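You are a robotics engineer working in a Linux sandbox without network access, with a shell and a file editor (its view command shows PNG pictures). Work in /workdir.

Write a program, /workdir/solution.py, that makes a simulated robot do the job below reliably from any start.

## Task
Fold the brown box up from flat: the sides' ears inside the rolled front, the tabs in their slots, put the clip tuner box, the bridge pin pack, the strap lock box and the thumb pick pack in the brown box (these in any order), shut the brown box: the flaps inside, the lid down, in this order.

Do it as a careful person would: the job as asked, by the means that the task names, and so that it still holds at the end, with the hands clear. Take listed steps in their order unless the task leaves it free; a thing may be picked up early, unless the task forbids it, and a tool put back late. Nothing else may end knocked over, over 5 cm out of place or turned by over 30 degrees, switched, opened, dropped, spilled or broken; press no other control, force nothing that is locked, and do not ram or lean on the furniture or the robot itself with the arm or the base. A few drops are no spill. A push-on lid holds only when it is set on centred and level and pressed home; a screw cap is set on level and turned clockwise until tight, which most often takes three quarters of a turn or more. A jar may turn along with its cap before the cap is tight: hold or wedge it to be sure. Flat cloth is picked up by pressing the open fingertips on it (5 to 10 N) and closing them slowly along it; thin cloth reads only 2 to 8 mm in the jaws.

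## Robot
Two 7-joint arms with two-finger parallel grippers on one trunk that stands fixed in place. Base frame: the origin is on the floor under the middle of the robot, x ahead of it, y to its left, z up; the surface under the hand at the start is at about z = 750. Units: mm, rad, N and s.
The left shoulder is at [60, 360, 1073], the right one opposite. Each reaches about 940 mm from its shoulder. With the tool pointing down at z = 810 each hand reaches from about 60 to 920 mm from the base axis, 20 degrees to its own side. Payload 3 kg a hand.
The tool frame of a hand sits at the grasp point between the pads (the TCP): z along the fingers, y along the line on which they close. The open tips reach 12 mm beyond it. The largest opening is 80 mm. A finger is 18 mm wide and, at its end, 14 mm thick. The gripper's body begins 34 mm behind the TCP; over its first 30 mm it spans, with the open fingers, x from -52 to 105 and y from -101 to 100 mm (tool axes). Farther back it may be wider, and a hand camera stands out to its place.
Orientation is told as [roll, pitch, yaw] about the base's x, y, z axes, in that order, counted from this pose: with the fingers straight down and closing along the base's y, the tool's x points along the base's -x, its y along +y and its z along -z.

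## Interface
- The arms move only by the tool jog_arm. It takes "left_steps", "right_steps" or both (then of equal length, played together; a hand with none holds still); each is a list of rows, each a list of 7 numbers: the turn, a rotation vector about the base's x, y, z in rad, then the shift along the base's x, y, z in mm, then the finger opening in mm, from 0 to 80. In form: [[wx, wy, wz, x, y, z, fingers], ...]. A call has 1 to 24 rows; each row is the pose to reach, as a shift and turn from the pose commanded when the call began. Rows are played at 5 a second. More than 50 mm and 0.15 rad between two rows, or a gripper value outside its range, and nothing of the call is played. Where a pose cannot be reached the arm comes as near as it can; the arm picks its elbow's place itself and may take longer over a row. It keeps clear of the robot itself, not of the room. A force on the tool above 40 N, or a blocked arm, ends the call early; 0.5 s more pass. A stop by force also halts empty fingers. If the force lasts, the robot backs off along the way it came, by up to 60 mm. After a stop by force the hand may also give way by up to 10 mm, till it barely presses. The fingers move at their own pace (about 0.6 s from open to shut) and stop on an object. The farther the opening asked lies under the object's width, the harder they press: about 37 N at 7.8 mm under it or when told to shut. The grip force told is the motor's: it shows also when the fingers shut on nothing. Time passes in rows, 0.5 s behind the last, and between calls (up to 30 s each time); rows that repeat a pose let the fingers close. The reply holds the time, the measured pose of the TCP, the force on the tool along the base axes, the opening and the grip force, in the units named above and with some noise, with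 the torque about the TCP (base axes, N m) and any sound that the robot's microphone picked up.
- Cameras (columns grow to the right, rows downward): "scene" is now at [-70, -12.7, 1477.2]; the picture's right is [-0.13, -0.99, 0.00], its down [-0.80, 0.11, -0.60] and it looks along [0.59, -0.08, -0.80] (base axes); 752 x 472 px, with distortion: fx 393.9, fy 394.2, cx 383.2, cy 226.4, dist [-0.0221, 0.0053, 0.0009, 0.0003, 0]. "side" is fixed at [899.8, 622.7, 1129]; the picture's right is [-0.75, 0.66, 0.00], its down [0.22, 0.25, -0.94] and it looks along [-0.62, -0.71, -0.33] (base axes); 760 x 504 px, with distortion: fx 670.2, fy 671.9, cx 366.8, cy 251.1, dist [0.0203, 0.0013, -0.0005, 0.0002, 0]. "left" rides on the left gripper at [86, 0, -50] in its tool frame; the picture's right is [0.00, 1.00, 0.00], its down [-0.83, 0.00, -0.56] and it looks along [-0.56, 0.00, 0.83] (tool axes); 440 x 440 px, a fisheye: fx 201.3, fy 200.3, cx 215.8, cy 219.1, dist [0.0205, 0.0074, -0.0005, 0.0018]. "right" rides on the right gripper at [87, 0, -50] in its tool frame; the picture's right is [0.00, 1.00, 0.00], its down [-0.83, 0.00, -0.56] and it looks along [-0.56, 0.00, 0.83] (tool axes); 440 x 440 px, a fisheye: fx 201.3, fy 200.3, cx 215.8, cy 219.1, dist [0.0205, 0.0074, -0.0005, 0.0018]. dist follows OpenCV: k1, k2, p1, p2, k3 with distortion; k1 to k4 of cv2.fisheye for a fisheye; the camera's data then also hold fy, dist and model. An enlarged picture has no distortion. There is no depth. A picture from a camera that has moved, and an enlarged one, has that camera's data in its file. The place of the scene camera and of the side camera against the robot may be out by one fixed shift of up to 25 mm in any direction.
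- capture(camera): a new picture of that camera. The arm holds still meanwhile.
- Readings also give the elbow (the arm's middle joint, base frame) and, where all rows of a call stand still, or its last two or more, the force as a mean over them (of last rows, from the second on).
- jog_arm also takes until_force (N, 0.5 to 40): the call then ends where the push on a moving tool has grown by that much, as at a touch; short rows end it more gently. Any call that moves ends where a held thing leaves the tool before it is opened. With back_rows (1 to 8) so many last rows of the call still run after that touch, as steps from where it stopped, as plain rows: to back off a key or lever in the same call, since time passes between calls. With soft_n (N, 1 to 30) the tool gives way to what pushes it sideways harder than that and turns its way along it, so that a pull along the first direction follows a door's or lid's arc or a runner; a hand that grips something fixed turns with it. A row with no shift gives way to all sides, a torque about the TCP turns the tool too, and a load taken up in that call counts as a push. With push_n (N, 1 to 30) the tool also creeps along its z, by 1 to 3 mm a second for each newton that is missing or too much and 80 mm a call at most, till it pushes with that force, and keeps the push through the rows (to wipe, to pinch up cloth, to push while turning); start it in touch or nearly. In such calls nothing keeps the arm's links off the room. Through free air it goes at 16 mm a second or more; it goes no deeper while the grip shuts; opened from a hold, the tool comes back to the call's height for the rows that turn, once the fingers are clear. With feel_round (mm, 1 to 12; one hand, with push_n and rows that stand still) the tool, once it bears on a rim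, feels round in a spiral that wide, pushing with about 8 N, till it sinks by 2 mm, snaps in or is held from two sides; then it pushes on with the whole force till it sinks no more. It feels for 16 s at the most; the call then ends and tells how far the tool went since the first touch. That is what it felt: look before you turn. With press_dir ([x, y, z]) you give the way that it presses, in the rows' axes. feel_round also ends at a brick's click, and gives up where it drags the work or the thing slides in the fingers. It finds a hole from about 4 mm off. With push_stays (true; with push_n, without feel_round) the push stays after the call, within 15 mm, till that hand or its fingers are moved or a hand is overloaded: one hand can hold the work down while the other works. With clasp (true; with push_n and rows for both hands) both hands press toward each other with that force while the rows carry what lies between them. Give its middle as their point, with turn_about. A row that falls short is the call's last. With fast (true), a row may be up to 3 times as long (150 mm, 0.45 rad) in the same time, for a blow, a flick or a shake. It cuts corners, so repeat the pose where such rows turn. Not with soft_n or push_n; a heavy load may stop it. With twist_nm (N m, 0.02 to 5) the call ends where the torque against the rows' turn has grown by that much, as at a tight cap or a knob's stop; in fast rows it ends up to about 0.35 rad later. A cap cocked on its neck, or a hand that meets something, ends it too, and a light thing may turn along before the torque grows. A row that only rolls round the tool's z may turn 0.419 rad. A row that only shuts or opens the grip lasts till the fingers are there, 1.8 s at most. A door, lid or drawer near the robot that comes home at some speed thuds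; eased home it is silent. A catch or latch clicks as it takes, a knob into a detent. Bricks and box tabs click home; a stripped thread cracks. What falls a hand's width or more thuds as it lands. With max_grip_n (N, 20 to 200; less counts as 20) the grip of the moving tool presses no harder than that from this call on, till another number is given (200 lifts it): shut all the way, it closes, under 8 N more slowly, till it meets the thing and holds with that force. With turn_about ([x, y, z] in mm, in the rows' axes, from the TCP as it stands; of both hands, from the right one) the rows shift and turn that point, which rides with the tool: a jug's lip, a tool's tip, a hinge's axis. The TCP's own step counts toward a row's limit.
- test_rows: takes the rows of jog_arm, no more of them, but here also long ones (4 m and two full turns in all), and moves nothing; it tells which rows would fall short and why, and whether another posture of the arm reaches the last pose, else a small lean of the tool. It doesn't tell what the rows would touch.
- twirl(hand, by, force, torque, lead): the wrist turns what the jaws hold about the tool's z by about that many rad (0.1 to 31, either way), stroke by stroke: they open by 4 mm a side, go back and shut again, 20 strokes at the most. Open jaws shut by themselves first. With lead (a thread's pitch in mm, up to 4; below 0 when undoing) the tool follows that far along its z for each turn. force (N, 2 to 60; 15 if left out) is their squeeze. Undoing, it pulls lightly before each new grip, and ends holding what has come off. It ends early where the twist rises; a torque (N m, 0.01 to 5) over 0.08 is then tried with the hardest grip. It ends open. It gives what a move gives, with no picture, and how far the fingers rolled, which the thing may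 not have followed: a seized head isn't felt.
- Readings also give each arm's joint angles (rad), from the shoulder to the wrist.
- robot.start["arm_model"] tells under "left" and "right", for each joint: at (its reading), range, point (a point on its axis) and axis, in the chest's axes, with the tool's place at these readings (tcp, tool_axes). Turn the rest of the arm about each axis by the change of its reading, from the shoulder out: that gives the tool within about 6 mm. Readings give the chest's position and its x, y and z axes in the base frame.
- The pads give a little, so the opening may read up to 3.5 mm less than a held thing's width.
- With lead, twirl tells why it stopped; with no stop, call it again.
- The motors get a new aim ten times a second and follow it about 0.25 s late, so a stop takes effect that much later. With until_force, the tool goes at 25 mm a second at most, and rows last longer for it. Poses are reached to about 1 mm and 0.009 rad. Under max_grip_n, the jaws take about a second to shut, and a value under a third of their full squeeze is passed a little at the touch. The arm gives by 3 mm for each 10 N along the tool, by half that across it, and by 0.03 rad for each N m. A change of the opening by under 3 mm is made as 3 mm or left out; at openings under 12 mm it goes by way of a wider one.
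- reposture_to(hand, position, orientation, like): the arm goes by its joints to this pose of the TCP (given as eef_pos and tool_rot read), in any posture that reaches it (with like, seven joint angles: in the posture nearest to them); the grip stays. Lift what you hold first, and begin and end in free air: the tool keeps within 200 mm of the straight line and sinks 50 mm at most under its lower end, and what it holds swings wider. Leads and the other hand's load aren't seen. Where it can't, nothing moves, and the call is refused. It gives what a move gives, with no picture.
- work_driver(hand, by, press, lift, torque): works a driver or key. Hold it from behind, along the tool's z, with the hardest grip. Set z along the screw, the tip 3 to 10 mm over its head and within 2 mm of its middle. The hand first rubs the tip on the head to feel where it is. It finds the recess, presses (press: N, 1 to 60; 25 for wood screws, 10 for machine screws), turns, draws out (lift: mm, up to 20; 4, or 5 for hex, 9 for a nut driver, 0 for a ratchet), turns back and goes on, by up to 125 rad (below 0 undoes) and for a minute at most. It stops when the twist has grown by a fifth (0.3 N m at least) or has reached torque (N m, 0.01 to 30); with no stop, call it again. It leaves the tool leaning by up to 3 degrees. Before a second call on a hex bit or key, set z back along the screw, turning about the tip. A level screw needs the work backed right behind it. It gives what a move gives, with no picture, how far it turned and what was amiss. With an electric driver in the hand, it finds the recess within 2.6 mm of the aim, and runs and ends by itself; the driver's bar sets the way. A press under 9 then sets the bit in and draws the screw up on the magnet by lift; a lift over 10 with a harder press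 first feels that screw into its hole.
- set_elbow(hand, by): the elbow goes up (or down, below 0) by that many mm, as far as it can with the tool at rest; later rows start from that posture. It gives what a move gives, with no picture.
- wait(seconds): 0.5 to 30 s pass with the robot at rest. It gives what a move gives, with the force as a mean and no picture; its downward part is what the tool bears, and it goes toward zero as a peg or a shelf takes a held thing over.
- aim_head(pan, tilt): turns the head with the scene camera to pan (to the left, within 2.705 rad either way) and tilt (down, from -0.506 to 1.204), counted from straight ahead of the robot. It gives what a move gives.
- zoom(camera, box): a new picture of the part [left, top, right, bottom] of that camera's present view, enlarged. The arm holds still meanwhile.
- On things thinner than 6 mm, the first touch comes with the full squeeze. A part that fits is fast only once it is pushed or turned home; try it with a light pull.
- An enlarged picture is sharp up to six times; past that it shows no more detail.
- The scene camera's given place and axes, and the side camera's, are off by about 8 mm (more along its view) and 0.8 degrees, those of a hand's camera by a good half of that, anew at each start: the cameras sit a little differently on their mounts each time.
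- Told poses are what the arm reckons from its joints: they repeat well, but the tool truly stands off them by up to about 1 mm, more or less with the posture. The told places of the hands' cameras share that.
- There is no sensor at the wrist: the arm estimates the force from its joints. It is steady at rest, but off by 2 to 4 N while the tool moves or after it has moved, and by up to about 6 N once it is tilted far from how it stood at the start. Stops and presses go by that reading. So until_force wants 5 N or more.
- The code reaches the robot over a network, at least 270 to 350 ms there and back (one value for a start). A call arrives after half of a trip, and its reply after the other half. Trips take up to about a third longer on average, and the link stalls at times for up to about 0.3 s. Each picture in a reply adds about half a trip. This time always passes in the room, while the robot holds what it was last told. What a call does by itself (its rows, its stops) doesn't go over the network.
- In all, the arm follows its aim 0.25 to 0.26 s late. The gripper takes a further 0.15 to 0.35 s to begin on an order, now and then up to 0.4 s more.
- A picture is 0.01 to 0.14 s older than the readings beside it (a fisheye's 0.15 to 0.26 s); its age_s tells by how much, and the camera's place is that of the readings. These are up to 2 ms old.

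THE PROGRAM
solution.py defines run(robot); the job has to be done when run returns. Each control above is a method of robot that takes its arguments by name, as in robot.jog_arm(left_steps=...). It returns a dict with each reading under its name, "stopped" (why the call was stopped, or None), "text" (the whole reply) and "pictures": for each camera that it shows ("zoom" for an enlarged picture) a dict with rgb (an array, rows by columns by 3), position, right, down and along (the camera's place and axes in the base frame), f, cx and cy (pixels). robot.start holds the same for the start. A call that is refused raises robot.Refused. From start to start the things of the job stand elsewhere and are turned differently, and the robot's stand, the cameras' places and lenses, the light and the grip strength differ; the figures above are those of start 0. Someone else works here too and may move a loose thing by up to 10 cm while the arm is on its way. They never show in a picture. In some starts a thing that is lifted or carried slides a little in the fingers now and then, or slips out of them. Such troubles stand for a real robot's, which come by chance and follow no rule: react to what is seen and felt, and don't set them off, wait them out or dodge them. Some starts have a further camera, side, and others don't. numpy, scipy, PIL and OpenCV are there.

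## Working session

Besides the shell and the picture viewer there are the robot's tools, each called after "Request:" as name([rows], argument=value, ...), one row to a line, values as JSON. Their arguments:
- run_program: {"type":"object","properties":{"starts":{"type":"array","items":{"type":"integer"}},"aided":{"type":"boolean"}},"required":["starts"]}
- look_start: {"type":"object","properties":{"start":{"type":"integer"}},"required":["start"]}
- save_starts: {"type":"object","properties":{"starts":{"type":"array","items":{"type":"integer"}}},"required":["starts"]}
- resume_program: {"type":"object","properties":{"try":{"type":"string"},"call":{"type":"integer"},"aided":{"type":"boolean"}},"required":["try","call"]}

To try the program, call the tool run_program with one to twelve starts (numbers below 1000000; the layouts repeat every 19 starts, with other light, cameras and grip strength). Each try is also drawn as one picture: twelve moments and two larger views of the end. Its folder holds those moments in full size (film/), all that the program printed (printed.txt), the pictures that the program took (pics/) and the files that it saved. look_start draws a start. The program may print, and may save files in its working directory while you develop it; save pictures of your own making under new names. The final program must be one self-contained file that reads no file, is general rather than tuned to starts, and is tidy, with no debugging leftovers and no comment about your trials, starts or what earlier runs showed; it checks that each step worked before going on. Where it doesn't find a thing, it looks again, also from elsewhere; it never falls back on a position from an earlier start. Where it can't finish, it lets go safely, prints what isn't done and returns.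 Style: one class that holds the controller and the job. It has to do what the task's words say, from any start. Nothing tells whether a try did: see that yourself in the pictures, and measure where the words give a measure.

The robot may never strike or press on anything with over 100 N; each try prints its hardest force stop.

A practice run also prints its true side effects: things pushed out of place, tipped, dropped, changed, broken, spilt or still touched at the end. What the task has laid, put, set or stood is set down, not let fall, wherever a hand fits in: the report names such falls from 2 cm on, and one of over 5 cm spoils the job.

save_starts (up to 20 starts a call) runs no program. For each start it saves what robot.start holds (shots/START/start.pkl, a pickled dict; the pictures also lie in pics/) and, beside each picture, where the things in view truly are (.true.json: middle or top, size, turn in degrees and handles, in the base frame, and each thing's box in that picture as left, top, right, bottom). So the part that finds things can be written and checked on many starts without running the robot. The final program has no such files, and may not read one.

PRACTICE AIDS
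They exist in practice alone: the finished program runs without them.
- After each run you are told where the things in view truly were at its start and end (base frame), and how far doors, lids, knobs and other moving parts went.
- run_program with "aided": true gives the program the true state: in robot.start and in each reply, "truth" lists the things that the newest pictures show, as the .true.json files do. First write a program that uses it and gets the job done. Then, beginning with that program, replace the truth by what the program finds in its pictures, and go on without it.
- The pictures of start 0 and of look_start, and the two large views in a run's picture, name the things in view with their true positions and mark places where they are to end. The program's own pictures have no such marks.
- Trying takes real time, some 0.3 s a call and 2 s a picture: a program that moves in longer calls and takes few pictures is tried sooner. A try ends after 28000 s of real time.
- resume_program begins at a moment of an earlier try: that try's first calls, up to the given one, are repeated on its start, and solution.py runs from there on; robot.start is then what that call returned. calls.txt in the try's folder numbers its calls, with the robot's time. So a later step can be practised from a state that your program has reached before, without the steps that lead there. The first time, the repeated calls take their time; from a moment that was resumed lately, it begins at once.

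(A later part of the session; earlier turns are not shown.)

```bash
cd /workdir/fin && python3 show.py 103 99 113 100 -p NONE -g 'reach|TROUBLE|elbow|edge|wing|  l\[|REFUSED' | cut -c1-260
```

```text
== 103_start99
  edge 265.1 0.1 work(425,-78) 4
  ! 241.9 tilt:1185 right hand out of reach, approached as far as the arm can: row 10 (row 10: the arm would meet the robot's body; short by 20.0 mm and 0.052 rad)
     l[ 80 239  17] w60.0 F[-1  0 22] q[-0.9  1.2  1.2  2.3 -1.4  1.1 -1.9] r[-46  71 108] w0.0 F[-5  0 -2] q[-0.4 -1.7  1.9  2.6  1.8  0.8  0.2]
  TROUBLE out of reach of the right hand
     l[ 80 239  17] w60.0 F[-1  0 22] q[-0.9  1.2  1.2  2.3 -1.4  1.1 -1.9] r[-46  71 108] w0.0 F[-5  0 -2] q[-0.4 -1.7  1.9  2.6  1.8  0.8  0.2]
  ! 243.7 let_go:847 right hand out of reach, approached as far as the arm can: row 1 elbow right 188 -> [-192.9, -166.1, 1002.0]
     l[ 80 239  17] w60.0 F[-1  0 22] q[-0.9  1.2  1.2  2.3 -1.4  1.1 -1.9] r[-46  71 108] w0.0 F[-5  0 -2] q[-0.4 -1.7  1.9  2.6  1.8  0.8  0.2]
  ! 250.2 go_home:827 right hand out of reach, approached as far as the arm can: row 1 elbow right 118 -> [-208.9, -175.0, 1089.0]
     l[109 390 132] w60.0 F[ 0 -1  0] q[-1.4  1.1  1.5  2.4 -1.3  1.2 -2.2] r[-74  71 141] w0.0 F[-2  1 -1] q[-0.4 -1.5  1.8  2.6  1.6  0.7  0.2]
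  ! 252.4 go_home:828 right hand out of reach, approached as far as the arm can: row 1 (row 1: the arm would meet the robot's body; short by 39.0 mm and 0.227 rad)
     l[ 96 389 143] w80.0 F[-1 -1 -1] q[-1.4  1.1  1.5  2.4 -1.2  1.2 -1.9] r[-67  54 145] w0.0 F[-1  1 -1] q[-0.4 -1.6  1.7  2.7  1.6  0.9  0.1]
  ! 272.6 tilt:1185 right hand out of reach, approached as far as the arm can: row 9 (row 9: the arm would meet the robot's body; short by 4.0 mm and 0.017 rad)
     l[ 80 240  16] w60.0 F[-3  3 23] q[-0.9  1.2  1.2  2.3 -1.4  1.1 -1.9] r[-48  72 107] w0.0 F[-4  0 -1] q[-0.4 -1.7  1.9  2.6  1.8  0.8  0.2]
  TROUBLE out of reach of the right hand
     l[ 80 240  16] w60.0 F[-3  3 23] q[-0.9  1.2  1.2  2.3 -1.4  1.1 -1.9] r[-48  72 107] w0.0 F[-4  0 -1] q[-0.4 -1.7  1.9  2.6  1.8  0.8  0.2]
  ! 274.3 let_go:847 right hand out of reach, approached as far as the arm can: row 1 elbow right 189 -> [-193.1, -166.1, 1000.0]
     l[ 80 240  16] w60.0 F[-3  3 23] q[-0.9  1.2  1.2  2.3 -1.4  1.1 -1.9] r[-48  72 107] w0.0 F[-4  0 -1] q[-0.4 -1.7  1.9  2.6  1.8  0.8  0.2]
  ! 281.0 go_home:827 right hand out of reach, approached as far as the arm can: row 1 elbow right 128 -> [-207.0, -172.9, 1097.1]
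     l[110 389 132] w60.0 F[0 0 0] q[-1.4  1.1  1.5  2.4 -1.3  1.2 -2.2] r[-76  72 140] w0.0 F[-1  1 -1] q[-0.4 -1.4  1.8  2.6  1.6  0.6  0.2]
  ! 283.1 go_home:828 right hand out of reach, approached as far as the arm can: row 1 (row 1: the arm would meet the robot's body; short by 35.0 mm and 0.209 rad)
     l[ 97 389 144] w80.0 F[ 1 -1  0] q[-1.4  1.1  1.5  2.4 -1.2  1.2 -1.9] r[-67  52 145] w0.0 F[-1  1 -1] q[-0.4 -1.6  1.7  2.7  1.7  1.   0.1]
  ! 303.6 tilt:1185 right hand out of reach, approached as far as the arm can: row 9 (row 9: the arm would meet the robot's body; short by 8.0 mm and 0.017 rad)
     l[ 79 240  17] w60.0 F[-1  2 23] q[-0.9  1.3  1.2  2.3 -1.5  1.1 -1.9] r[-50  72 104] w0.0 F[-3  0 -2] q[-0.4 -1.7  1.9  2.6  1.8  0.8  0.2]
  TROUBLE out of reach of the right hand
     l[ 79 240  17] w60.0 F[-1  2 23] q[-0.9  1.3  1.2  2.3 -1.5  1.1 -1.9] r[-50  72 104] w0.0 F[-3  0 -2] q[-0.4 -1.7  1.9  2.6  1.8  0.8  0.2]
  ! 305.4 let_go:847 right hand out of reach, approached as far as the arm can: row 1 elbow right 184 -> [-194.0, -166.0, 1006.0]
     l[ 79 240  17] w60.0 F[-1  2 24] q[-0.9  1.3  1.2  2.3 -1.5  1.1 -1.9] r[-50  72 104] w0.0 F[-3  0 -2] q[-0.4 -1.7  1.9  2.6  1.8  0.8  0.2]
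  ! 312.3 go_home:827 right hand out of reach, approached as far as the arm can: row 1 elbow right 122 -> [-206.0, -172.9, 1105.9]
     l[108 389 132] w60.0 F[ 0 -1  1] q[-1.4  1.2  1.5  2.4 -1.3  1.3 -2.2] r[-78  71 138] w0.0 F[-2  1 -1] q[-0.4 -1.4  1.8  2.6  1.6  0.6  0.2]
  ! 314.4 go_home:828 right hand out of reach, approached as far as the arm can: row 1 (row 1: the arm would meet the robot's body; short by 35.0 mm and 0.209 rad)
     l[ 96 389 144] w80.0 F[ 0  0 -1] q[-1.4  1.1  1.6  2.4 -1.3  1.2 -1.9] r[-69  50 142] w0.0 F[-1  0 -1] q[-0.4 -1.6  1.7  2.7  1.7  1.   0.1]
  TROUBLE could not fold the far wing
     l[ 46 390 192] w80.0 F[0 0 0] q[-1.7  0.9  1.8  2.6 -1.1  1.1 -0.7] r[  38 -190  192] w0.0 F[-1  1  1] q[-1.1 -0.7  1.3  2.6  0.9  0.9 -2. ]
  ! 347.5 tilt:1185 right hand out of reach, approached as far as the arm can: row 10 (row 10: the arm would meet the robot's body; short by 15.0 mm and 0.035 rad)
     l[ 81 240  16] w60.0 F[-1  3 22] q[-0.9  1.3  1.2  2.3 -1.4  1.1 -1.9] r[-45  72 109] w0.0 F[-4 -1 -1] q[-0.4 -1.7  1.9  2.6  1.8  0.8  0.2]
  TROUBLE out of reach of the right hand
     l[ 81 240  16] w60.0 F[-1  3 22] q[-0.9  1.3  1.2  2.3 -1.4  1.1 -1.9] r[-45  72 109] w0.0 F[-4 -1 -1] q[-0.4 -1.7  1.9  2.6  1.8  0.8  0.2]
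  ! 349.2 let_go:847 right hand out of reach, approached as far as the arm can: row 1 elbow right 189 -> [-193.1, -165.9, 999.8]
     l[ 81 240  16] w60.0 F[-1  3 22] q[-0.9  1.3  1.2  2.3 -1.4  1.1 -1.9] r[-45  72 109] w0.0 F[-3 -1 -1] q[-0.4 -1.7  1.9  2.6  1.8  0.8  0.2]
  ! 356.7 go_home:827 right hand out of reach, approached as far as the arm can: row 1 elbow right 118 -> [-205.0, -173.1, 1108.0]
     l[109 389 132] w60.0 F[0 0 0] q[-1.4  1.1  1.5  2.4 -1.3  1.2 -2.2] r[-75  72 142] w0.0 F[-1  1  0] q[-0.4 -1.4  1.8  2.6  1.6  0.6  0.2]
  ! 358.9 go_home:828 right hand out of reach, approached as far as the arm can: row 1 (row 1: the arm would meet the robot's body; short by 29.0 mm and 0.175 rad)
     l[ 97 390 144] w80.0 F[ 0  0 -1] q[-1.4  1.1  1.6  2.4 -1.3  1.2 -1.9] r[-64  46 148] w0.0 F[-1  0 -3] q[-0.4 -1.7  1.7  2.7  1.7  1.1  0.1]
  ! 379.0 tilt:1185 right hand out of reach, approached as far as the arm can: row 10 (row 10: the arm would meet the robot's body; short by 15.0 mm and 0.035 rad)
     l[ 80 239  17] w60.0 F[-1  2 22] q[-0.9  1.2  1.2  2.3 -1.4  1.1 -1.9] r[-46  72 108] w0.0 F[-4 -1  0] q[-0.4 -1.7  1.9  2.6  1.8  0.8  0.2]
  TROUBLE out of reach of the right hand
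     l[ 80 239  17] w60.0 F[-1  2 22] q[-0.9  1.2  1.2  2.3 -1.4  1.1 -1.9] r[-46  72 108] w0.0 F[-4 -1  0] q[-0.4 -1.7  1.9  2.6  1.8  0.8  0.2]
  ! 380.7 let_go:847 right hand out of reach, approached as far as the arm can: row 1 elbow right 187 -> [-192.9, -166.0, 1003.0]
     l[ 80 239  17] w60.0 F[-2  2 22] q[-0.9  1.2  1.2  2.3 -1.4  1.1 -1.9] r[-46  73 108] w0.0 F[-4  0  0] q[-0.4 -1.7  1.9  2.6  1.8  0.8  0.2]
  ! 387.1 go_home:827 right hand out of reach, approached as far as the arm can: row 1 elbow right 116 -> [-208.8, -175.0, 1091.9]
     l[110 389 132] w60.0 F[-1  0  0] q[-1.4  1.1  1.5  2.4 -1.3  1.2 -2.2] r[-74  72 142] w0.0 F[ 0  2 -1] q[-0.4 -1.4  1.8  2.6  1.6  0.6  0.2]
  ! 389.2 go_home:828 right hand out of reach, approached as far as the arm can: row 1 (row 1: the arm would meet the robot's body; short by 29.0 mm and 0.175 rad)
     l[ 97 389 144] w80.0 F[ 0  1 -1] q[-1.4  1.1  1.5  2.4 -1.2  1.2 -1.9] r[-63  46 147] w0.0 F[-2  0  0] q[-0.4 -1.7  1.7  2.7  1.7  1.1  0.1]
  ! 409.5 tilt:1185 right hand out of reach, approached as far as the arm can: row 10 (row 10: the arm would meet the robot's body; short by 15.0 mm and 0.035 rad)
     l[ 80 239  17] w60.0 F[-3  2 20] q[-0.9  1.2  1.2  2.3 -1.4  1.1 -1.9] r[-46  73 109] w0.0 F[-4  1 -2] q[-0.4 -1.7  1.9  2.6  1.8  0.8  0.2]
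  TROUBLE out of reach of the right hand
     l[ 80 239  17] w60.0 F[-3  2 20] q[-0.9  1.2  1.2  2.3 -1.4  1.1 -1.9] r[-46  73 109] w0.0 F[-4  1 -2] q[-0.4 -1.7  1.9  2.6  1.8  0.8  0.2]
  ! 411.2 let_go:847 right hand out of reach, approached as far as the arm can: row 1 elbow right 189 -> [-191.9, -166.1, 1000.9]
     l[ 80 239  17] w60.0 F[-3  2 20] q[-0.9  1.2  1.2  2.3 -1.4  1.1 -1.9] r[-46  73 109] w0.0 F[-4  1 -2] q[-0.4 -1.7  1.9  2.6  1.8  0.8  0.2]
  ! 417.9 go_home:827 right hand out of reach, approached as far as the arm can: row 1 elbow right 128 -> [-207.1, -173.1, 1097.1]
     l[110 388 133] w60.0 F[-1 -1  0] q[-1.4  1.1  1.5  2.4 -1.3  1.2 -2.2] r[-74  72 142] w0.0 F[ 0  2 -2] q[-0.4 -1.4  1.8  2.6  1.6  0.6  0.2]
  ! 420.0 go_home:828 right hand out of reach, approached as far as the arm can: row 1 (row 1: the arm would meet the robot's body; short by 36.0 mm and 0.227 rad)
     l[ 98 389 144] w80.0 F[ 0 -1  0] q[-1.4  1.1  1.5  2.4 -1.2  1.2 -1.9] r[-66  53 147] w0.0 F[-1  1 -2] q[-0.4 -1.6  1.7  2.7  1.7  1.   0.1]
  TROUBLE could not fold the far wing
     l[ 48 388 192] w80.0 F[1 0 0] q[-1.6  1.   1.8  2.6 -1.1  1.2 -0.7] r[  35 -192  192] w0.0 F[0 1 0] q[-1.1 -0.7  1.3  2.6  0.9  0.9 -2. ]
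 463.0 at(159,-86,1.7) moved(1,-1,0.3) err(0.2,0.6,-0.3) fw=18/20 q0.93 F20,6  l-0.4/18N #218 far wing 18
  ! 473.8 enter:815 elbow left -55 -> [236.1, 487.0, 1317.1]
     l[-78 225  83] w60.0 F[1 1 0] q[-1.   0.7  1.4  2.8 -1.4  0.7  1.7] r[134  63  80] w0.0 F[0 2 0] q[-1.8 -1.1  2.   1.6  1.   1.6 -0. ]
 489.1 at(158,-86,1.6) moved(-1,0,-0.1) err(-0.2,0.6,-0.3) nw=17 q0.92 F31,5  l+0.2/25N #230 near wing 18
 526.3 at(162,-86,2.0) moved(4,0,0.4) err(0.2,0.8,0.1) fw=94/93 nw=88/88 q0.88 F26,21  l-0.0/25N r-0.1/18N #247 near wing and
 993.9 at(174,-98,0.5) moved(0,-7,0.6) err(0.8,0.0,0.6) ba=92 li=83/93 fl=89/86 q0.89 F7,3  #462 swing the lid over 90,
== 103_start100
  edge 215.1 -0.2 work(375,-43) 4
 244.3 at(158,-41,1.7) moved(2,-0,0.1) err(-0.1,0.6,0.5) fw=18/17 q0.97 F23,4  l+0.6/19N #112 far wing 18
  ! 253.7 enter:815 left hand out of reach, approached as far as the arm can: row 3 (row 3: the arm would meet the robot's body; short by 36.0 mm and 0.017 rad)
     l[-59 254  92] w60.0 F[-2  0  1] q[-1.8  0.3  2.1  3.  -1.   0.3  1.2] r[135  61  79] w0.0 F[0 0 0] q[-1.6 -1.1  2.   1.7  1.1  1.6  0. ]
  TROUBLE out of reach of the left hand
     l[-59 254  92] w60.0 F[-2  0  1] q[-1.8  0.3  2.1  3.  -1.   0.3  1.2] r[135  61  79] w0.0 F[0 0 0] q[-1.6 -1.1  2.   1.7  1.1  1.6  0. ]
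  ! 255.3 let_go:847 left hand out of reach, approached as far as the arm can: row 1 elbow left -55 -> [117.0, 418.0, 1388.8]
     l[-59 254  92] w60.0 F[-2  1  0] q[-1.8  0.3  2.1  3.  -1.   0.3  1.2] r[135  61  79] w0.0 F[0 0 0] q[-1.6 -1.1  2.   1.7  1.1  1.6  0. ]
  ! 258.2 let_go:859 left hand out of reach, approached as far as the arm can: row 2 (row 2: the arm would meet the robot's body; short by 11.0 mm and 0.0 rad)
     l[-59 254  92] w60.0 F[-2  1  0] q[-1.8  0.3  2.1  3.  -1.   0.3  1.2] r[153  61 120] w0.0 F[-1  0 -2] q[-1.7 -1.1  2.   1.6  1.1  1.6  0. ]
  ! 271.7 enter:815 left hand out of reach, approached as far as the arm can: row 1 elbow left -55 -> [126.1, 378.0, 1392.0]
     l[-79 225  82] w60.0 F[-2  1  0] q[-1.7  0.2  2.2  3.  -0.9  0.2  1.4] r[134  62  79] w0.0 F[0 0 1] q[-1.6 -1.1  2.   1.7  1.1  1.6  0. ]
 288.0 at(156,-41,1.6) moved(-2,-0,-0.1) err(-0.1,1.0,0.4) nw=18 q0.96 F31,5  l+0.2/28N #135 near wing 18
 329.7 at(158,-41,2.1) moved(3,0,0.5) err(-0.5,1.1,-0.0) fw=91/91 nw=90/91 q0.90 F25,19  l+0.0/24N r-1.0/18N #152 near wing and
 762.1 at(197,-57,1.2) moved(1,-8,0.3) err(2.2,-0.7,1.1) ba=91 li=83/94 fl=89/86 q0.79 F7,7  #366 swing the lid over 90,
== 103_start113
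  edge 266.9 -0.2 work(427,-85) 4
  TROUBLE the thumb pick pack is not between the fingers
     l[ 75 464  18] w0.0 F[0 1 0] q[-0.9  0.8  1.   2.3 -1.3  0.7  0.6] r[  40 -280  192] w80.0 F[-1  0  1] q[-1.4 -0.5  1.   2.7  0.7  0.8 -2.4]
     l[  3 392 192] w80.0 F[0 0 0] q[-1.3  0.8  1.8  2.6 -1.   1.  -0.4] r[   0 -217   12] w60.0 F[1 1 2] q[-2.3 -0.4  2.4  2.8  1.4  0.3 -2.8]
  TROUBLE stopped in row 7 (right hand): the force on the tool passed its limit at 40 N (t
     l[  3 392 192] w80.0 F[0 0 0] q[-1.3  0.8  1.8  2.6 -1.   1.  -0.4] r[   0 -217   12] w60.0 F[1 1 2] q[-2.3 -0.4  2.4  2.8  1.4  0.3 -2.8]
  ! 241.8 tilt:1185 right hand out of reach, approached as far as the arm can: row 10 (row 10: the arm would meet the robot's body; short by 3.0 mm and 0.0 rad)
     l[86 29 20] w80.0 F[-2  5 20] q[-0.2  1.3  1.2  1.7 -1.1  1.2 -1.8] r[-38  61 118] w0.0 F[-6 -1  0] q[-0.4 -1.7  1.9  2.6  1.8  0.8  0.1]
  ! 294.7 tilt:1185 right hand out of reach, approached as far as the arm can: row 10 (row 10: the arm would meet the robot's body; short by 18.0 mm and 0.052 rad)
     l[ 80 241  17] w60.0 F[ 0  3 21] q[-0.9  1.2  1.2  2.2 -1.4  1.1 -1.9] r[-44  72 110] w0.0 F[-3  1  0] q[-0.4 -1.7  1.9  2.6  1.8  0.8  0.2]
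  TROUBLE out of reach of the right hand
     l[ 80 241  17] w60.0 F[ 0  3 21] q[-0.9  1.2  1.2  2.2 -1.4  1.1 -1.9] r[-44  72 110] w0.0 F[-3  1  0] q[-0.4 -1.7  1.9  2.6  1.8  0.8  0.2]
  ! 296.4 let_go:847 right hand out of reach, approached as far as the arm can: row 1 elbow right 189 -> [-192.8, -167.0, 1001.0]
     l[ 80 241  17] w60.0 F[ 0  3 21] q[-0.9  1.2  1.2  2.2 -1.4  1.1 -1.9] r[-44  72 110] w0.0 F[-3  1  0] q[-0.4 -1.7  1.9  2.6  1.8  0.8  0.2]
  ! 303.0 go_home:827 right hand out of reach, approached as far as the arm can: row 1 elbow right 118 -> [-209.1, -176.0, 1090.1]
     l[109 389 132] w60.0 F[-1  0  0] q[-1.4  1.1  1.5  2.4 -1.3  1.2 -2.2] r[-73  72 144] w0.0 F[-1 -1  0] q[-0.4 -1.5  1.8  2.6  1.6  0.6  0.2]
  ! 305.1 go_home:828 right hand out of reach, approached as far as the arm can: row 1 (row 1: the arm would meet the robot's body; short by 29.0 mm and 0.175 rad)
     l[ 96 390 144] w80.0 F[ 1  1 -1] q[-1.4  1.   1.5  2.4 -1.2  1.2 -1.9] r[-62  47 148] w0.0 F[0 0 2] q[-0.4 -1.7  1.7  2.7  1.7  1.1  0.1]
  ! 326.1 tilt:1185 right hand out of reach, approached as far as the arm can: row 9 (row 9: the arm would meet the robot's body; short by 4.0 mm and 0.017 rad)
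     l[ 80 239  17] w59.6 F[-2  6 22] q[-0.9  1.3  1.2  2.2 -1.5  1.1 -1.8] r[-47  73 107] w0.0 F[-2 -1  1] q[-0.4 -1.7  1.9  2.6  1.8  0.8  0.2]
  TROUBLE out of reach of the right hand
     l[ 80 239  17] w59.6 F[-2  6 22] q[-0.9  1.3  1.2  2.2 -1.5  1.1 -1.8] r[-47  73 107] w0.0 F[-2 -1  1] q[-0.4 -1.7  1.9  2.6  1.8  0.8  0.2]
  ! 327.8 let_go:847 right hand out of reach, approached as far as the arm can: row 1 elbow right 190 -> [-191.9, -165.9, 1000.0]
     l[ 80 239  17] w59.6 F[-2  6 22] q[-0.9  1.3  1.2  2.2 -1.5  1.1 -1.8] r[-47  73 106] w0.0 F[-2 -1  1] q[-0.4 -1.7  1.9  2.6  1.8  0.8  0.2]
  ! 334.4 go_home:827 right hand out of reach, approached as far as the arm can: row 1 elbow right 118 -> [-208.2, -173.9, 1089.0]
     l[110 389 132] w60.0 F[0 0 0] q[-1.4  1.2  1.5  2.4 -1.3  1.3 -2.2] r[-75  73 141] w0.0 F[ 0 -1  1] q[-0.4 -1.5  1.8  2.6  1.6  0.7  0.2]
  ! 336.5 go_home:828 right hand out of reach, approached as far as the arm can: row 1 (row 1: the arm would meet the robot's body; short by 39.0 mm and 0.227 rad)
     l[ 97 389 144] w80.0 F[-1  1 -2] q[-1.4  1.1  1.6  2.4 -1.3  1.2 -1.9] r[-68  55 144] w0.0 F[0 1 0] q[-0.4 -1.6  1.7  2.7  1.7  0.9  0.1]
 370.5 at(158,-91,1.5) moved(1,-1,0.6) err(0.5,-0.7,-0.7) fw=15/18 q0.98 F25,4  l-0.3/23N #175 far wing 18
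  ! 381.2 enter:815 elbow left -55 -> [233.1, 469.0, 1327.0]
     l[-78 225  82] w60.0 F[0 1 0] q[-1.   0.6  1.4  2.8 -1.3  0.6  1.6] r[136  62  79] w0.0 F[-1 -1  1] q[-1.8 -1.1  2.   1.6  1.1  1.6 -0. ]
 395.9 at(157,-91,1.3) moved(-1,-0,-0.2) err(0.9,-0.1,0.1) nw=17 q0.96 F34,4  l+0.2/30N #187 near wing 18
 432.8 at(162,-90,1.9) moved(5,1,0.7) err(0.8,-0.2,-0.2) fw=93/92 nw=89 q0.96 F23,18  l-0.3/22N r-0.3/17N #204 near wing and
     l[ 71 135 117] w29.6 F[-1  1 -1] q[-0.8  1.   1.3  2.3 -1.2  0.6 -0.3] r[ -1 -71  41] w26.4 F[ 0 -2  1] q[-1.3 -0.8  2.   2.5  1.3  0.8 -0.4]
  TROUBLE a finger came down on something
     l[129 365  30] w68.8 F[-1  2  1] q[-0.8  0.8  0.9  2.2 -1.1  0.7  0.7] r[  40 -280  192] w80.0 F[ 1 -2  0] q[-1.3 -0.6  1.3  2.6  0.8  0.9 -2.2]
  TROUBLE a finger came down on something
     l[129 366  30] w68.8 F[0 1 2] q[-0.8  0.7  0.9  2.2 -1.   0.6  0.7] r[  40 -280  191] w80.0 F[0 0 0] q[-1.3 -0.6  1.3  2.6  0.8  0.9 -2.2]
  TROUBLE a finger came down on something
     l[130 365  30] w68.8 F[0 2 2] q[-0.9  0.9  1.   2.2 -1.2  0.8  0.8] r[  40 -280  192] w80.0 F[ 1 -1  1] q[-1.3 -0.6  1.3  2.6  0.8  0.9 -2.2]
  TROUBLE a finger came down on something
     l[129 366  30] w68.8 F[ 0  2 -1] q[-0.9  0.9  1.   2.2 -1.2  0.8  0.7] r[  40 -280  192] w80.0 F[ 1 -1  0] q[-1.3 -0.7  1.3  2.6  0.8  0.9 -2.2]
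 924.7 at(173,-104,-0.8) moved(3,-7,0.3) err(0.7,0.6,0.1) ba=90 li=86/94 fl=89/86 q0.88 F4,4  #457 swing the lid over 90,
```

```bash
cd /workdir/fin && cat ksim.py && head -50 kh.py && cat show.py
```

```text
"""offline kinematic run of the job: joint margins and arm-arm clearance per step"""
import pickle,glob,json,sys,traceback,importlib
import numpy as np,cv2
import P
from P import *
S0=pickle.load(open('/workdir/shots/0/start.pkl','rb'))
EDGE={0:317,1:367,2:315,3:316,4:266,5:216,6:316,7:266,8:366,9:467,10:217,11:316,12:266,13:316,14:266,15:366,17:216,18:266}
class Arm:
    def __init__(s,h):
        s.h=h;m=S0['arm_model'][h];s.rng=np.array(m['range']);g=-1 if h==LEFT else 1;y=SHOULDER[h][1]
        s.pt=vec((60,y,1073),(60,y,1073),(60,y,1389),(142.5,y,1389),(60,y,1773),(60,y,1773),(-28,y,1880));s.ax=vec((0,0,g),(0,1,0),(0,0,g),(0,1,0),(0,0,g),(0,1,0),(0,0,g));s.tcp=vec(-28,y,1980)
        # capsules: link index (after which joint), ends in the zero pose, radius
        C=[(2,(60,0,1169),(60,0,1319),60),(3,(142,-60,1389),(142,60,1389),60),(4,(60,0,1463),(60,0,1563),60),(4,(60,70,1573),(60,90,1713),28),(5,(60,-10,1773),(60,80,1773),50),
           (6,(-28,0,1720),(-28,0,1860),44),(6,(-28,-75,1915),(-28,75,1915),30),(6,(20,0,1905),(70,0,1915),18),(0,(60,0,750),(60,0,1073),70),(1,(60,-60,1073),(60,60,1073),60)]
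        s.caps=[(k,np.linspace(vec(*a),vec(*b),5)+(0,y,0),r) for k,a,b,r in C];s.rad=np.repeat([c[2] for c in s.caps],5)
    def fk(s,q,full=False):
        R=np.eye(3);t=np.zeros(3);O=[];Z=[];F=[]
        for k in range(7):
            O.append(R@s.pt[k]+t);Z.append(R@s.ax[k]);Q=cv2.Rodrigues(s.ax[k]*q[k])[0];t=t+R@(s.pt[k]-Q@s.pt[k]);R=R@Q;F.append((R,t))
        if full: return np.vstack([p@F[k][0].T+F[k][1] for k,p,r in s.caps]),O[3]
        p=R@s.tcp+t;O=np.array(O);Z=np.array(Z);d=(p-O)/300
        return p,R,np.vstack([Z[:,1]*d[:,2]-Z[:,2]*d[:,1],Z[:,2]*d[:,0]-Z[:,0]*d[:,2],Z[:,0]*d[:,1]-Z[:,1]*d[:,0],Z.T])
    def ik(s,q,p,R,n=40,like=None):
        q=np.array(q,float)
        for i in range(n):
            a,Q,J=s.fk(q);e=np.r_[(p-a)/300,cv2.Rodrigues(R@Q.T)[0][:,0]];k=np.linalg.norm(e)
            if k<2e-3 and like is None: break
            for _ in range(2):
                H=J.T@np.linalg.inv(J@J.T+1e-3*np.eye(6));d=H@(e*min(1,.12/(k+1e-9)))
                if like is not None and i<n-8: d+=.3*(np.eye(7)-H@J)@(like-q)
                hit=(q+d<s.rng[:,0])|(q+d>s.rng[:,1])
                if not hit.any(): break
                J=J*~hit
            q=np.clip(q+d,*s.rng.T)
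        return q,k
ARM={h:Arm(h) for h in HANDS}
def clearance(q):
    a,b=(ARM[h].fk(q[h],True)[0] for h in HANDS);D=np.linalg.norm(a[:,None]-b[None],axis=2)-ARM[LEFT].rad[:,None]-ARM[RIGHT].rad[None]
    return D.min()
def own(h,q):
    a=ARM[h].fk(q,True)[0];r=ARM[h].rad;return (np.linalg.norm(a[20:40,None]-a[None,40:],axis=2)-r[20:40,None]-r[None,40:]).min()
class Fake:
    class Refused(Exception): pass
    def __init__(s,S):
        s.q={h:np.array(S[h+'_joint angles']) for h in HANDS};s.cmd={h:ARM[h].fk(s.q[h])[:2] for h in HANDS};s.w={h:80 for h in HANDS};s.t=0;s.start=s.reply();s.stat={};s.tag='start';s.nrep=0
    def reply(s):
        r={'stopped':None,'text':'','heard':'click, click' if 'roll' in getattr(s,'tag','') else ''}
        for h in HANDS:
            p,R=s.cmd[h];r.update({h+'_eef_pos':list(p),h+'_tool_rot':list(Rotation.from_matrix(R@DOWN).as_euler('xyz')),h+'_width':s.w[h],h+'_grasp_force':0,h+'_joint angles':list(s.q[h]),h+'_elbow':list(ARM[h].fk(s.q[h],True)[1])})
        return r
    def note(s,err):
        d=s.stat.setdefault(s.tag,{'arms':(999,),'l':(9,),'r':(9,),'own':(999,),'err':(0,),'sing':(9,)});ln=[f.name[:8]+str(f.lineno) for f in traceback.extract_stack() if f.filename.endswith('P.py') and f.name not in('play','move','travel')][-1]
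        d['arms']=min(d['arms'],(round(clearance(s.q)),ln))
        for h in HANDS:
            m=np.minimum(s.q[h]-ARM[h].rng[:,0],ARM[h].rng[:,1]-s.q[h]);d[h[0]]=min(d[h[0]],(round(m.min(),2),int(m.argmin()+1),ln));d['own']=min(d['own'],(round(own(h,s.q[h])),h[0],ln));d['sing']=min(d['sing'],(round(s.q[h][5],2),h[0],ln))
        d['err']=max(d['err'],(round(err*300),ln))
    def jog_arm(s,**k):
        c=dict(s.cmd);rows={h:k[h+'_steps'] for h in HANDS if h+'_steps' in k};n=len(list(rows.values())[0]);s.t+=.85+.2*n;assert n<=24
        last={h:np.zeros(7) for h in rows}
        for i in range(n):
            e=0;moved=False
            for h in rows:
                r=np.array(rows[h][i]);f=3 if k.get('fast') else 1
                assert np.linalg.norm((r-last[h])[3:6])<=50*f and np.linalg.norm(rotvec(rot(r[:3])@rot(last[h][:3]).T))<=.15*f and 0<=r[6]<=80
                moved|=np.abs(r-last[h])[:6].max()>1e-6;last[h]=r
                s.cmd[h]=c[h][0]+r[3:6],rot(r[:3])@c[h][1];s.w[h]=r[6];s.q[h],x=ARM[h].ik(s.q[h],*s.cmd[h]);e=max(e,x)
            if moved: s.note(e)
        return s.reply()
    def reposture_to(s,hand,position,orientation,like):
        s.cmd[hand]=vec(*position),Rotation.from_euler('xyz',orientation).as_matrix()@DOWN;s.q[hand],e=ARM[hand].ik(like,*s.cmd[hand],60,np.array(like));s.t+=4;s.nrep+=1;s.note(e);return s.reply()
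    def set_elbow(s,hand,by):
        A=ARM[hand];q=s.q[hand];z=A.fk(q,True)[1][2]+by
        for _ in range(200):
            n=np.linalg.svd(A.fk(q)[2])[2][-1];e=lambda q:abs(A.fk(q,True)[1][2]-z)
            c=min((A.ik(q+k*n,*s.cmd[hand])[0] for k in(.03,-.03)),key=e)
            if e(c)>=e(q): break
            q=c
        s.q[hand]=q;s.t+=2;s.elb=getattr(s,'elb',[])+[hand[0]+':'+s.tag];s.note(0);return s.reply()
class Dry(BoxPacker):
    def __init__(s,n):
        s.S=pickle.load(open(f'/workdir/shots/{n}/start.pkl','rb'));super().__init__(Fake(s.S));s.n=n;s.fw=None
    def survey(s):
        n=s.n;T={t['name']:t for f in glob.glob(f'/workdir/shots/{n}/pics/*.true.json') for t in json.load(open(f))['things']};f=lambda t:dict(x=t['centre'][0],y=t['centre'][1],yaw=t['yaw'])
        s.box=f(T['brown box']);s.edge=dict(x=EDGE[n],y=s.box['y'],yaw=0) if n in EDGE else frame_at(dict(x=0,y=0,yaw=-44.5),278,398)
        s.true={g:f(T[g]) for g in GOODS};s.goods=dict(s.true);s.work=work_place(s.box,s.edge);s.go_home()
        v=s.scene=make_view('scene',s.S['pictures']['scene']);f=fit_box([v],search_box([v],s.box,30,3),['x','y','yaw'])[0];v['position']=v['position']+(s.box['x']-f['x'],s.box['y']-f['y'],0)
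        ys=np.arange(-200,-700,-4);w=sample(v['wood'],project(v,grid(s.edge,np.arange(20,280,10),ys))).mean(1);s.end=ys[np.argmax(w<.1)] if (w<.1).any() else -700;s.end=-350 if n==16 else s.end;s.notes=[]
    def look(s,e): s.box.update(e);s.robot.t+=2.5
    def view(s,h): s.robot.t+=.6
    def spot(s,name,*a): s.goods[name]=s.true[name];return True
    def width(s,h): return getattr(s,'fw',None) or 3
    def height(s,h): return max(.5,super().height(h))
    def free(s,p,*also):
        e=to_frame(s.edge,p);ok=(e[...,0]>2)&(e[...,0]<300)&(e[...,1]>s.end)
        for n,g in s.true.items(): ok&=np.any(np.abs(to_frame(g,p))[...,:2]>vec(*GOODS[n][0][:2])/2+6,-1)
        ok|=(e[...,0]>=300)&(sample(s.scene['wood']+s.scene['card']+s.scene['cloth']*len(also),project(s.scene,p))>.6)
        return ok.mean()
    def lower(s,hand,grip,*a): s.fw=grip['across'];super().lower(hand,grip,*a);return True
    def carry(s,name,grip,target,floor=0):
        if not floor: s.notes.append(name[:5]+'(%.0f,%.0f)>'%place_in(s.edge,grip)[:2]+'(%.0f,%.0f)'%place_in(s.edge,target)[:2]+'L%.0f'%grip['lean'])
        tag=s.robot.tag;s.robot.tag=tag if floor else 'park';h=super().carry(name,grip,target,floor);s.fw=None;s.true[name]=s.goods[name];s.go_home() if not floor else 0;s.robot.tag=tag;return h
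    def push_sideways(s): s.notes.append('C%d,%d'%tuple(c[1]*1 for c in s.contacts().values())+''.join('+-'[int(c[0]<0)] for c in s.contacts().values()));super().push_sideways()
    def achieve(s,what,done,step,expected=None,attempts=3):
        if 'clear' in what:
            for _ in range(8):
                if done(): return
                try: step()
                except RuntimeError as e: s.notes.append('FAIL '+s.blocking()[0][:5]+'(%.0f,%.0f)'%place_in(s.edge,s.goods[s.blocking()[0]])[:2]);raise KeyError
            s.notes.append('LOOP');raise KeyError
        s.robot.tag=('pack' if 'pack' in what else what.replace('fold the ','').replace('the ','')[:14])+str(list((expected or {'':''}).values())[0]);super().achieve(what,done,step,expected,attempts)
def one(n,verbose=False):
    j=Dry(n);o=[]
    with suppress(KeyError): j.run()
    for tag,d in j.robot.stat.items():
        if tag=='start': continue
        bad={k:v for k,v in d.items() if verbose or {'arms':v[0]<ARMS,'l':v[0]<.04,'r':v[0]<.04,'own':v[0]<25,'err':v[0]>2,'sing':v[0]<.05}[k]}
        if bad: o.append(tag+': '+' '.join(k+'='+','.join(map(str,v)) for k,v in bad.items()))
    return f"{n} work({j.work['x']:.0f},{j.work['y']:.0f}) t={j.robot.t:.0f} end={j.end} "+' '.join(j.notes+getattr(j.robot,'elb',[]))+''.join('\n     '+x for x in o)
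ARMS=13
if __name__=='__main__':
    import multiprocessing as mp
    v='-v' in sys.argv;L=[int(a) for a in sys.argv[1:] if a!='-v'] or range(19)
    with mp.Pool(2) as p:
        for r in p.imap(partial(one,verbose=v),L): print(r,flush=True)
from krec import *
R={}
for swap in (0,1):
  for y in (-25,15,40):
    j=D(16);j.survey();j.box.update(j.work,**{'near side':44,'far side':48});j.go_home();j.segs=[];j.abreast=lambda:HANDS[::1-2*swap]
    for g in (-1,1):
        j.robot.tag=f'swap{swap} y{y} g{g}';j.fold(g,'side',y,40,158);j.go_home()
    R[swap,y]=j.segs+[(t+' out',True,b,r) for t,e,b,r in j.segs]
pickle.dump(R,open('/tmp/segs.pkl','wb'))
"""show.py RUN [start ...] [-t N] [-p pattern]: logs of a batch; montage of shots in /tmp/v.png"""
import sys,glob,os,re,cv2,numpy as np
a=sys.argv[1:];opt={}
for k in('-t','-p','-g'):
    if k in a: i=a.index(k);opt[k]=a[i+1];del a[i:i+2]
run=a[0] if a and a[0]!='-' else sorted(glob.glob('/workdir/runs/*'))[-1].split('/')[-1][:3]
ds=sorted(glob.glob(f'/workdir/runs/{int(run):03d}_*'),key=lambda d:int(d.split('start')[-1]))
if a[1:]: ds=[d for d in ds if d.split('start')[-1] in a[1:]]
fs=[]
for d in ds:
    C={}
    if os.path.exists(d+'/calls.txt'): C={l.split()[1]:l.split()[0] for l in open(d+'/calls.txt') if ' wait' in l}
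    L=open(d+'/log.txt').read().rstrip().split('\n') if os.path.exists(d+'/log.txt') else []
    o=[]
    for l in L:
        if l.startswith('MARK'):
            t=l.split()[1];m=f" #{C.get(t,'?')} "+' '.join(l.split()[2:])[:22].replace('fold the ','')
            if o and o[-1].startswith('  look'): o[-1]+=m;continue
            l='MARK'+m
        o.append(l)
    if '-g' in opt: o=[l for l in o if re.search(opt['-g'],l)]
    print('==',d.split('/')[-1]);print('\n'.join(l.replace('  look ',' ') for l in o[-int(opt.get('-t',999)):]))
    fs+=[f for f in sorted(glob.glob(d+'/v_*.jpg')) if re.search(opt.get('-p','.'),os.path.basename(f))]
if fs:
    fs=fs[:20];n=len(fs);c=1 if n==1 else 2 if n<=4 else 3 if n<=9 else 4;w=min(700,1400//c);h=w*2//3;ims=[]
    for f in fs:
        im=cv2.imread(f);k=min(w/im.shape[1],h/im.shape[0]);im=cv2.resize(im,None,fx=k,fy=k,interpolation=cv2.INTER_AREA);o=np.zeros((h,w,3),np.uint8);o[:im.shape[0],:im.shape[1]]=im[:h,:w]
        cv2.putText(o,f.split('start')[-1][:-4].replace('/v_',' '),(5,18),0,.55,(0,255,255),2);ims.append(o)
    while len(ims)%c: ims.append(ims[0]*0)
    cv2.imwrite('/tmp/v.png',np.vstack([np.hstack(ims[i:i+c]) for i in range(0,len(ims),c)]))
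```

```bash
cd /workdir/runs && for d in 09[5-9]_* 103_*; do [ -f $d/log.txt ] && echo $d $(grep -m1 '  edge' $d/log.txt | cut -c1-40) $(grep -E 'look .* fs=1[0-9]|look .* fw=[12][0-9]\b' $d/log.txt | head -2| sed -E 's/.*(at\([^)]*\)).* (f[sw]=[0-9]+).*F([0-9,]+) (q2=[-0-9.]+)?.*/\1 \2 \4/') $(grep -c 'tilt.*out of reach' $d/log.txt); done
```

```text
095_start15 edge 366.9 -0.0 work(467,-55) 4 at(97,-57,0.5) fs=17 at(98,-57,1.0) fw=19 0
095_start23 edge 266.7 0.0 work(427,-78) 4 at(157,-81,1.1) fs=13 q2=-1.72 at(158,-81,1.2) fw=17 1
095_start27 edge 364.7 0.0 work(465,-106) 4 at(94,-106,-0.2) fs=16 at(96,-108,0.4) fw=18 0
095_start28 edge 467.1 -0.3 work(567,-47) 4 at(102,-63,0.9) fs=11 q2=-1.47 at(105,-67,1.8) fw=11 q2=-1.42 0
095_start30 edge 317.0 -0.2 work(464,-112) 4 at(144,-114,0.6) fs=15 at(147,-114,1.5) fw=17 0
095_start35 edge 270.4 -44.5 work(484,-36) 4 at(96,-33,-0.1) fs=15 at(97,-33,0.2) fw=17 q2=-1.46 0
095_start36 edge 217.0 -0.0 work(377,-44) 4 at(160,-42,0.7) fs=15 at(162,-43,1.2) fw=18 0
095_start40 edge 314.8 0.0 work(465,-76) 4 at(146,-101,0.6) fs=13 at(147,-102,1.1) fw=16 0
095_start43 edge 216.5 -0.3 work(376,-43) 4 at(161,-51,0.5) fs=15 q2=-1.61 at(164,-51,1.3) fw=18 0
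095_start51 edge 315.9 -0.1 work(464,-71) 4 at(142,-97,0.3) fs=14 at(146,-99,1.1) fw=17 0
096_start28 0
097_start28 0
098_start57 edge 316.6 -0.1 work(464,-113) 4 at(143,-117,1.6) fs=13 at(145,-118,2.2) fw=14 0
098_start58 edge 365.4 -0.3 work(465,-79) 4 at(95,-82,-0.2) fs=15 at(97,-83,0.3) fw=15 0
098_start60 edge 316.8 -0.0 work(465,-103) 4 at(144,-103,0.6) fs=14 at(147,-104,1.4) fw=15 0
098_start61 edge 266.3 -0.2 work(426,-78) 4 at(167,-84,-0.2) fs=15 at(172,-85,1.1) fw=16 1
098_start63 edge 314.4 -0.3 work(463,-32) 4 at(144,-30,2.5) fs=15 0
098_start64 edge 265.8 -0.3 work(426,-34) 4 at(155,-34,0.9) fs=14 at(156,-35,1.6) fw=16 0
098_start66 edge 466.2 -0.2 work(566,-48) 4 at(107,-55,5.7) fs=11 q2=-1.44 at(116,-57,8.0) fw=16 q2=-1.45 9
098_start67 edge 215.1 -0.3 work(375,-40) 4 0
098_start68 edge 317.1 -0.3 work(463,-113) 4 at(143,-138,1.1) fs=14 at(145,-138,1.6) fw=17 0
098_start69 edge 265.9 -0.2 work(426,-74) 4 0
098_start71 edge 265.4 0.1 work(425,-76) 4 at(154,-77,1.0) fs=12 q2=-1.72 at(156,-78,2.0) fw=10 q2=-1.72 2
098_start75 edge 267.3 -0.1 work(427,-84) 4 at(156,-87,0.7) fs=14 q2=-1.72 at(157,-88,0.8) fw=12 q2=-1.73 2
099_start66 edge 466.3 -0.1 work(566,-48) 4 at(97,-51,-0.1) fs=13 at(102,-53,1.3) fw=16 0
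099_start67 edge 214.6 -0.0 work(375,-40) 4 0
099_start69 edge 265.9 -0.3 work(426,-74) 4 at(155,-76,0.9) fs=16 at(158,-77,1.7) fw=17 0
099_start78 edge 317.3 -0.2 work(464,-79) 4 0
099_start81 edge 216.0 -0.2 work(376,-43) 4 at(161,-40,-0.3) fs=16 at(164,-41,0.6) fw=18 0
099_start84 edge 365.5 0.1 work(466,-107) 4 at(95,-106,0.3) fs=14 at(99,-107,1.1) fw=17 0
099_start86 edge 216.1 -0.0 work(376,-50) 4 at(161,-77,2.3) fs=17 at(162,-78,2.5) fw=19 q2=-1.61 0
099_start88 edge 265.6 -0.0 work(426,-75) 4 at(156,-71,1.9) fs=17 at(158,-72,2.3) fw=19 0
099_start89 edge 316.3 -0.1 work(464,-70) 4 at(145,-98,0.4) fs=13 at(147,-98,0.8) fw=18 0
099_start91 edge 366.2 -0.3 work(466,-54) 4 at(98,-53,1.1) fs=17 at(100,-54,1.8) fw=18 0
099_start92 edge 273.3 -44.3 work(485,-37) 4 at(100,-36,-0.2) fs=15 at(101,-37,0.3) fw=17 1
099_start93 edge 216.2 -0.0 work(376,-44) 4 at(160,-52,1.1) fs=14 at(162,-52,1.7) fw=17 0
103_start100 edge 215.1 -0.2 work(375,-43) 4 at(157,-41,1.4) fs=15 at(158,-41,1.7) fw=18 0
103_start104 edge 467.9 -0.3 work(568,-49) 4 at(98,-50,-0.5) fs=15 at(101,-52,0.6) fw=17 0
103_start105 edge 217.8 0.0 work(378,-41) 4 at(158,-42,3.0) fs=15 at(159,-46,3.3) fw=10 0
103_start106 edge 315.2 -0.1 work(464,-114) 4 at(144,-116,0.1) fs=14 at(146,-118,1.2) fw=14 0
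103_start107 edge 266.0 -0.2 work(426,-74) 4 at(153,-72,2.4) fs=15 q2=-1.72 at(155,-73,2.9) fw=10 q2=-1.72 10
103_start108 edge 316.8 0.0 work(465,-75) 4 at(146,-102,0.2) fs=16 at(148,-103,1.2) fw=18 0
103_start110 edge 365.7 -0.1 work(466,-54) 4 at(94,-52,0.5) fs=16 at(96,-53,1.2) fw=15 0
103_start112 edge 215.5 -0.2 work(375,-44) 4 at(157,-41,-0.1) fs=14 at(158,-41,0.5) fw=16 0
103_start113 edge 266.9 -0.2 work(427,-85) 4 at(154,-88,0.6) fs=12 q2=-1.72 at(156,-89,1.0) fw=10 q2=-1.72 3
103_start95 edge 317.5 -0.2 work(464,-114) 4 at(144,-116,0.6) fs=16 at(146,-117,1.3) fw=17 0
103_start97 edge 317.5 -0.0 work(465,-82) 4 at(146,-110,1.1) fs=16 at(150,-111,2.2) fw=18 0
103_start99 edge 265.1 0.1 work(425,-78) 4 at(156,-84,0.6) fs=12 q2=-1.72 at(157,-84,1.0) fw=10 q2=-1.72 6
```

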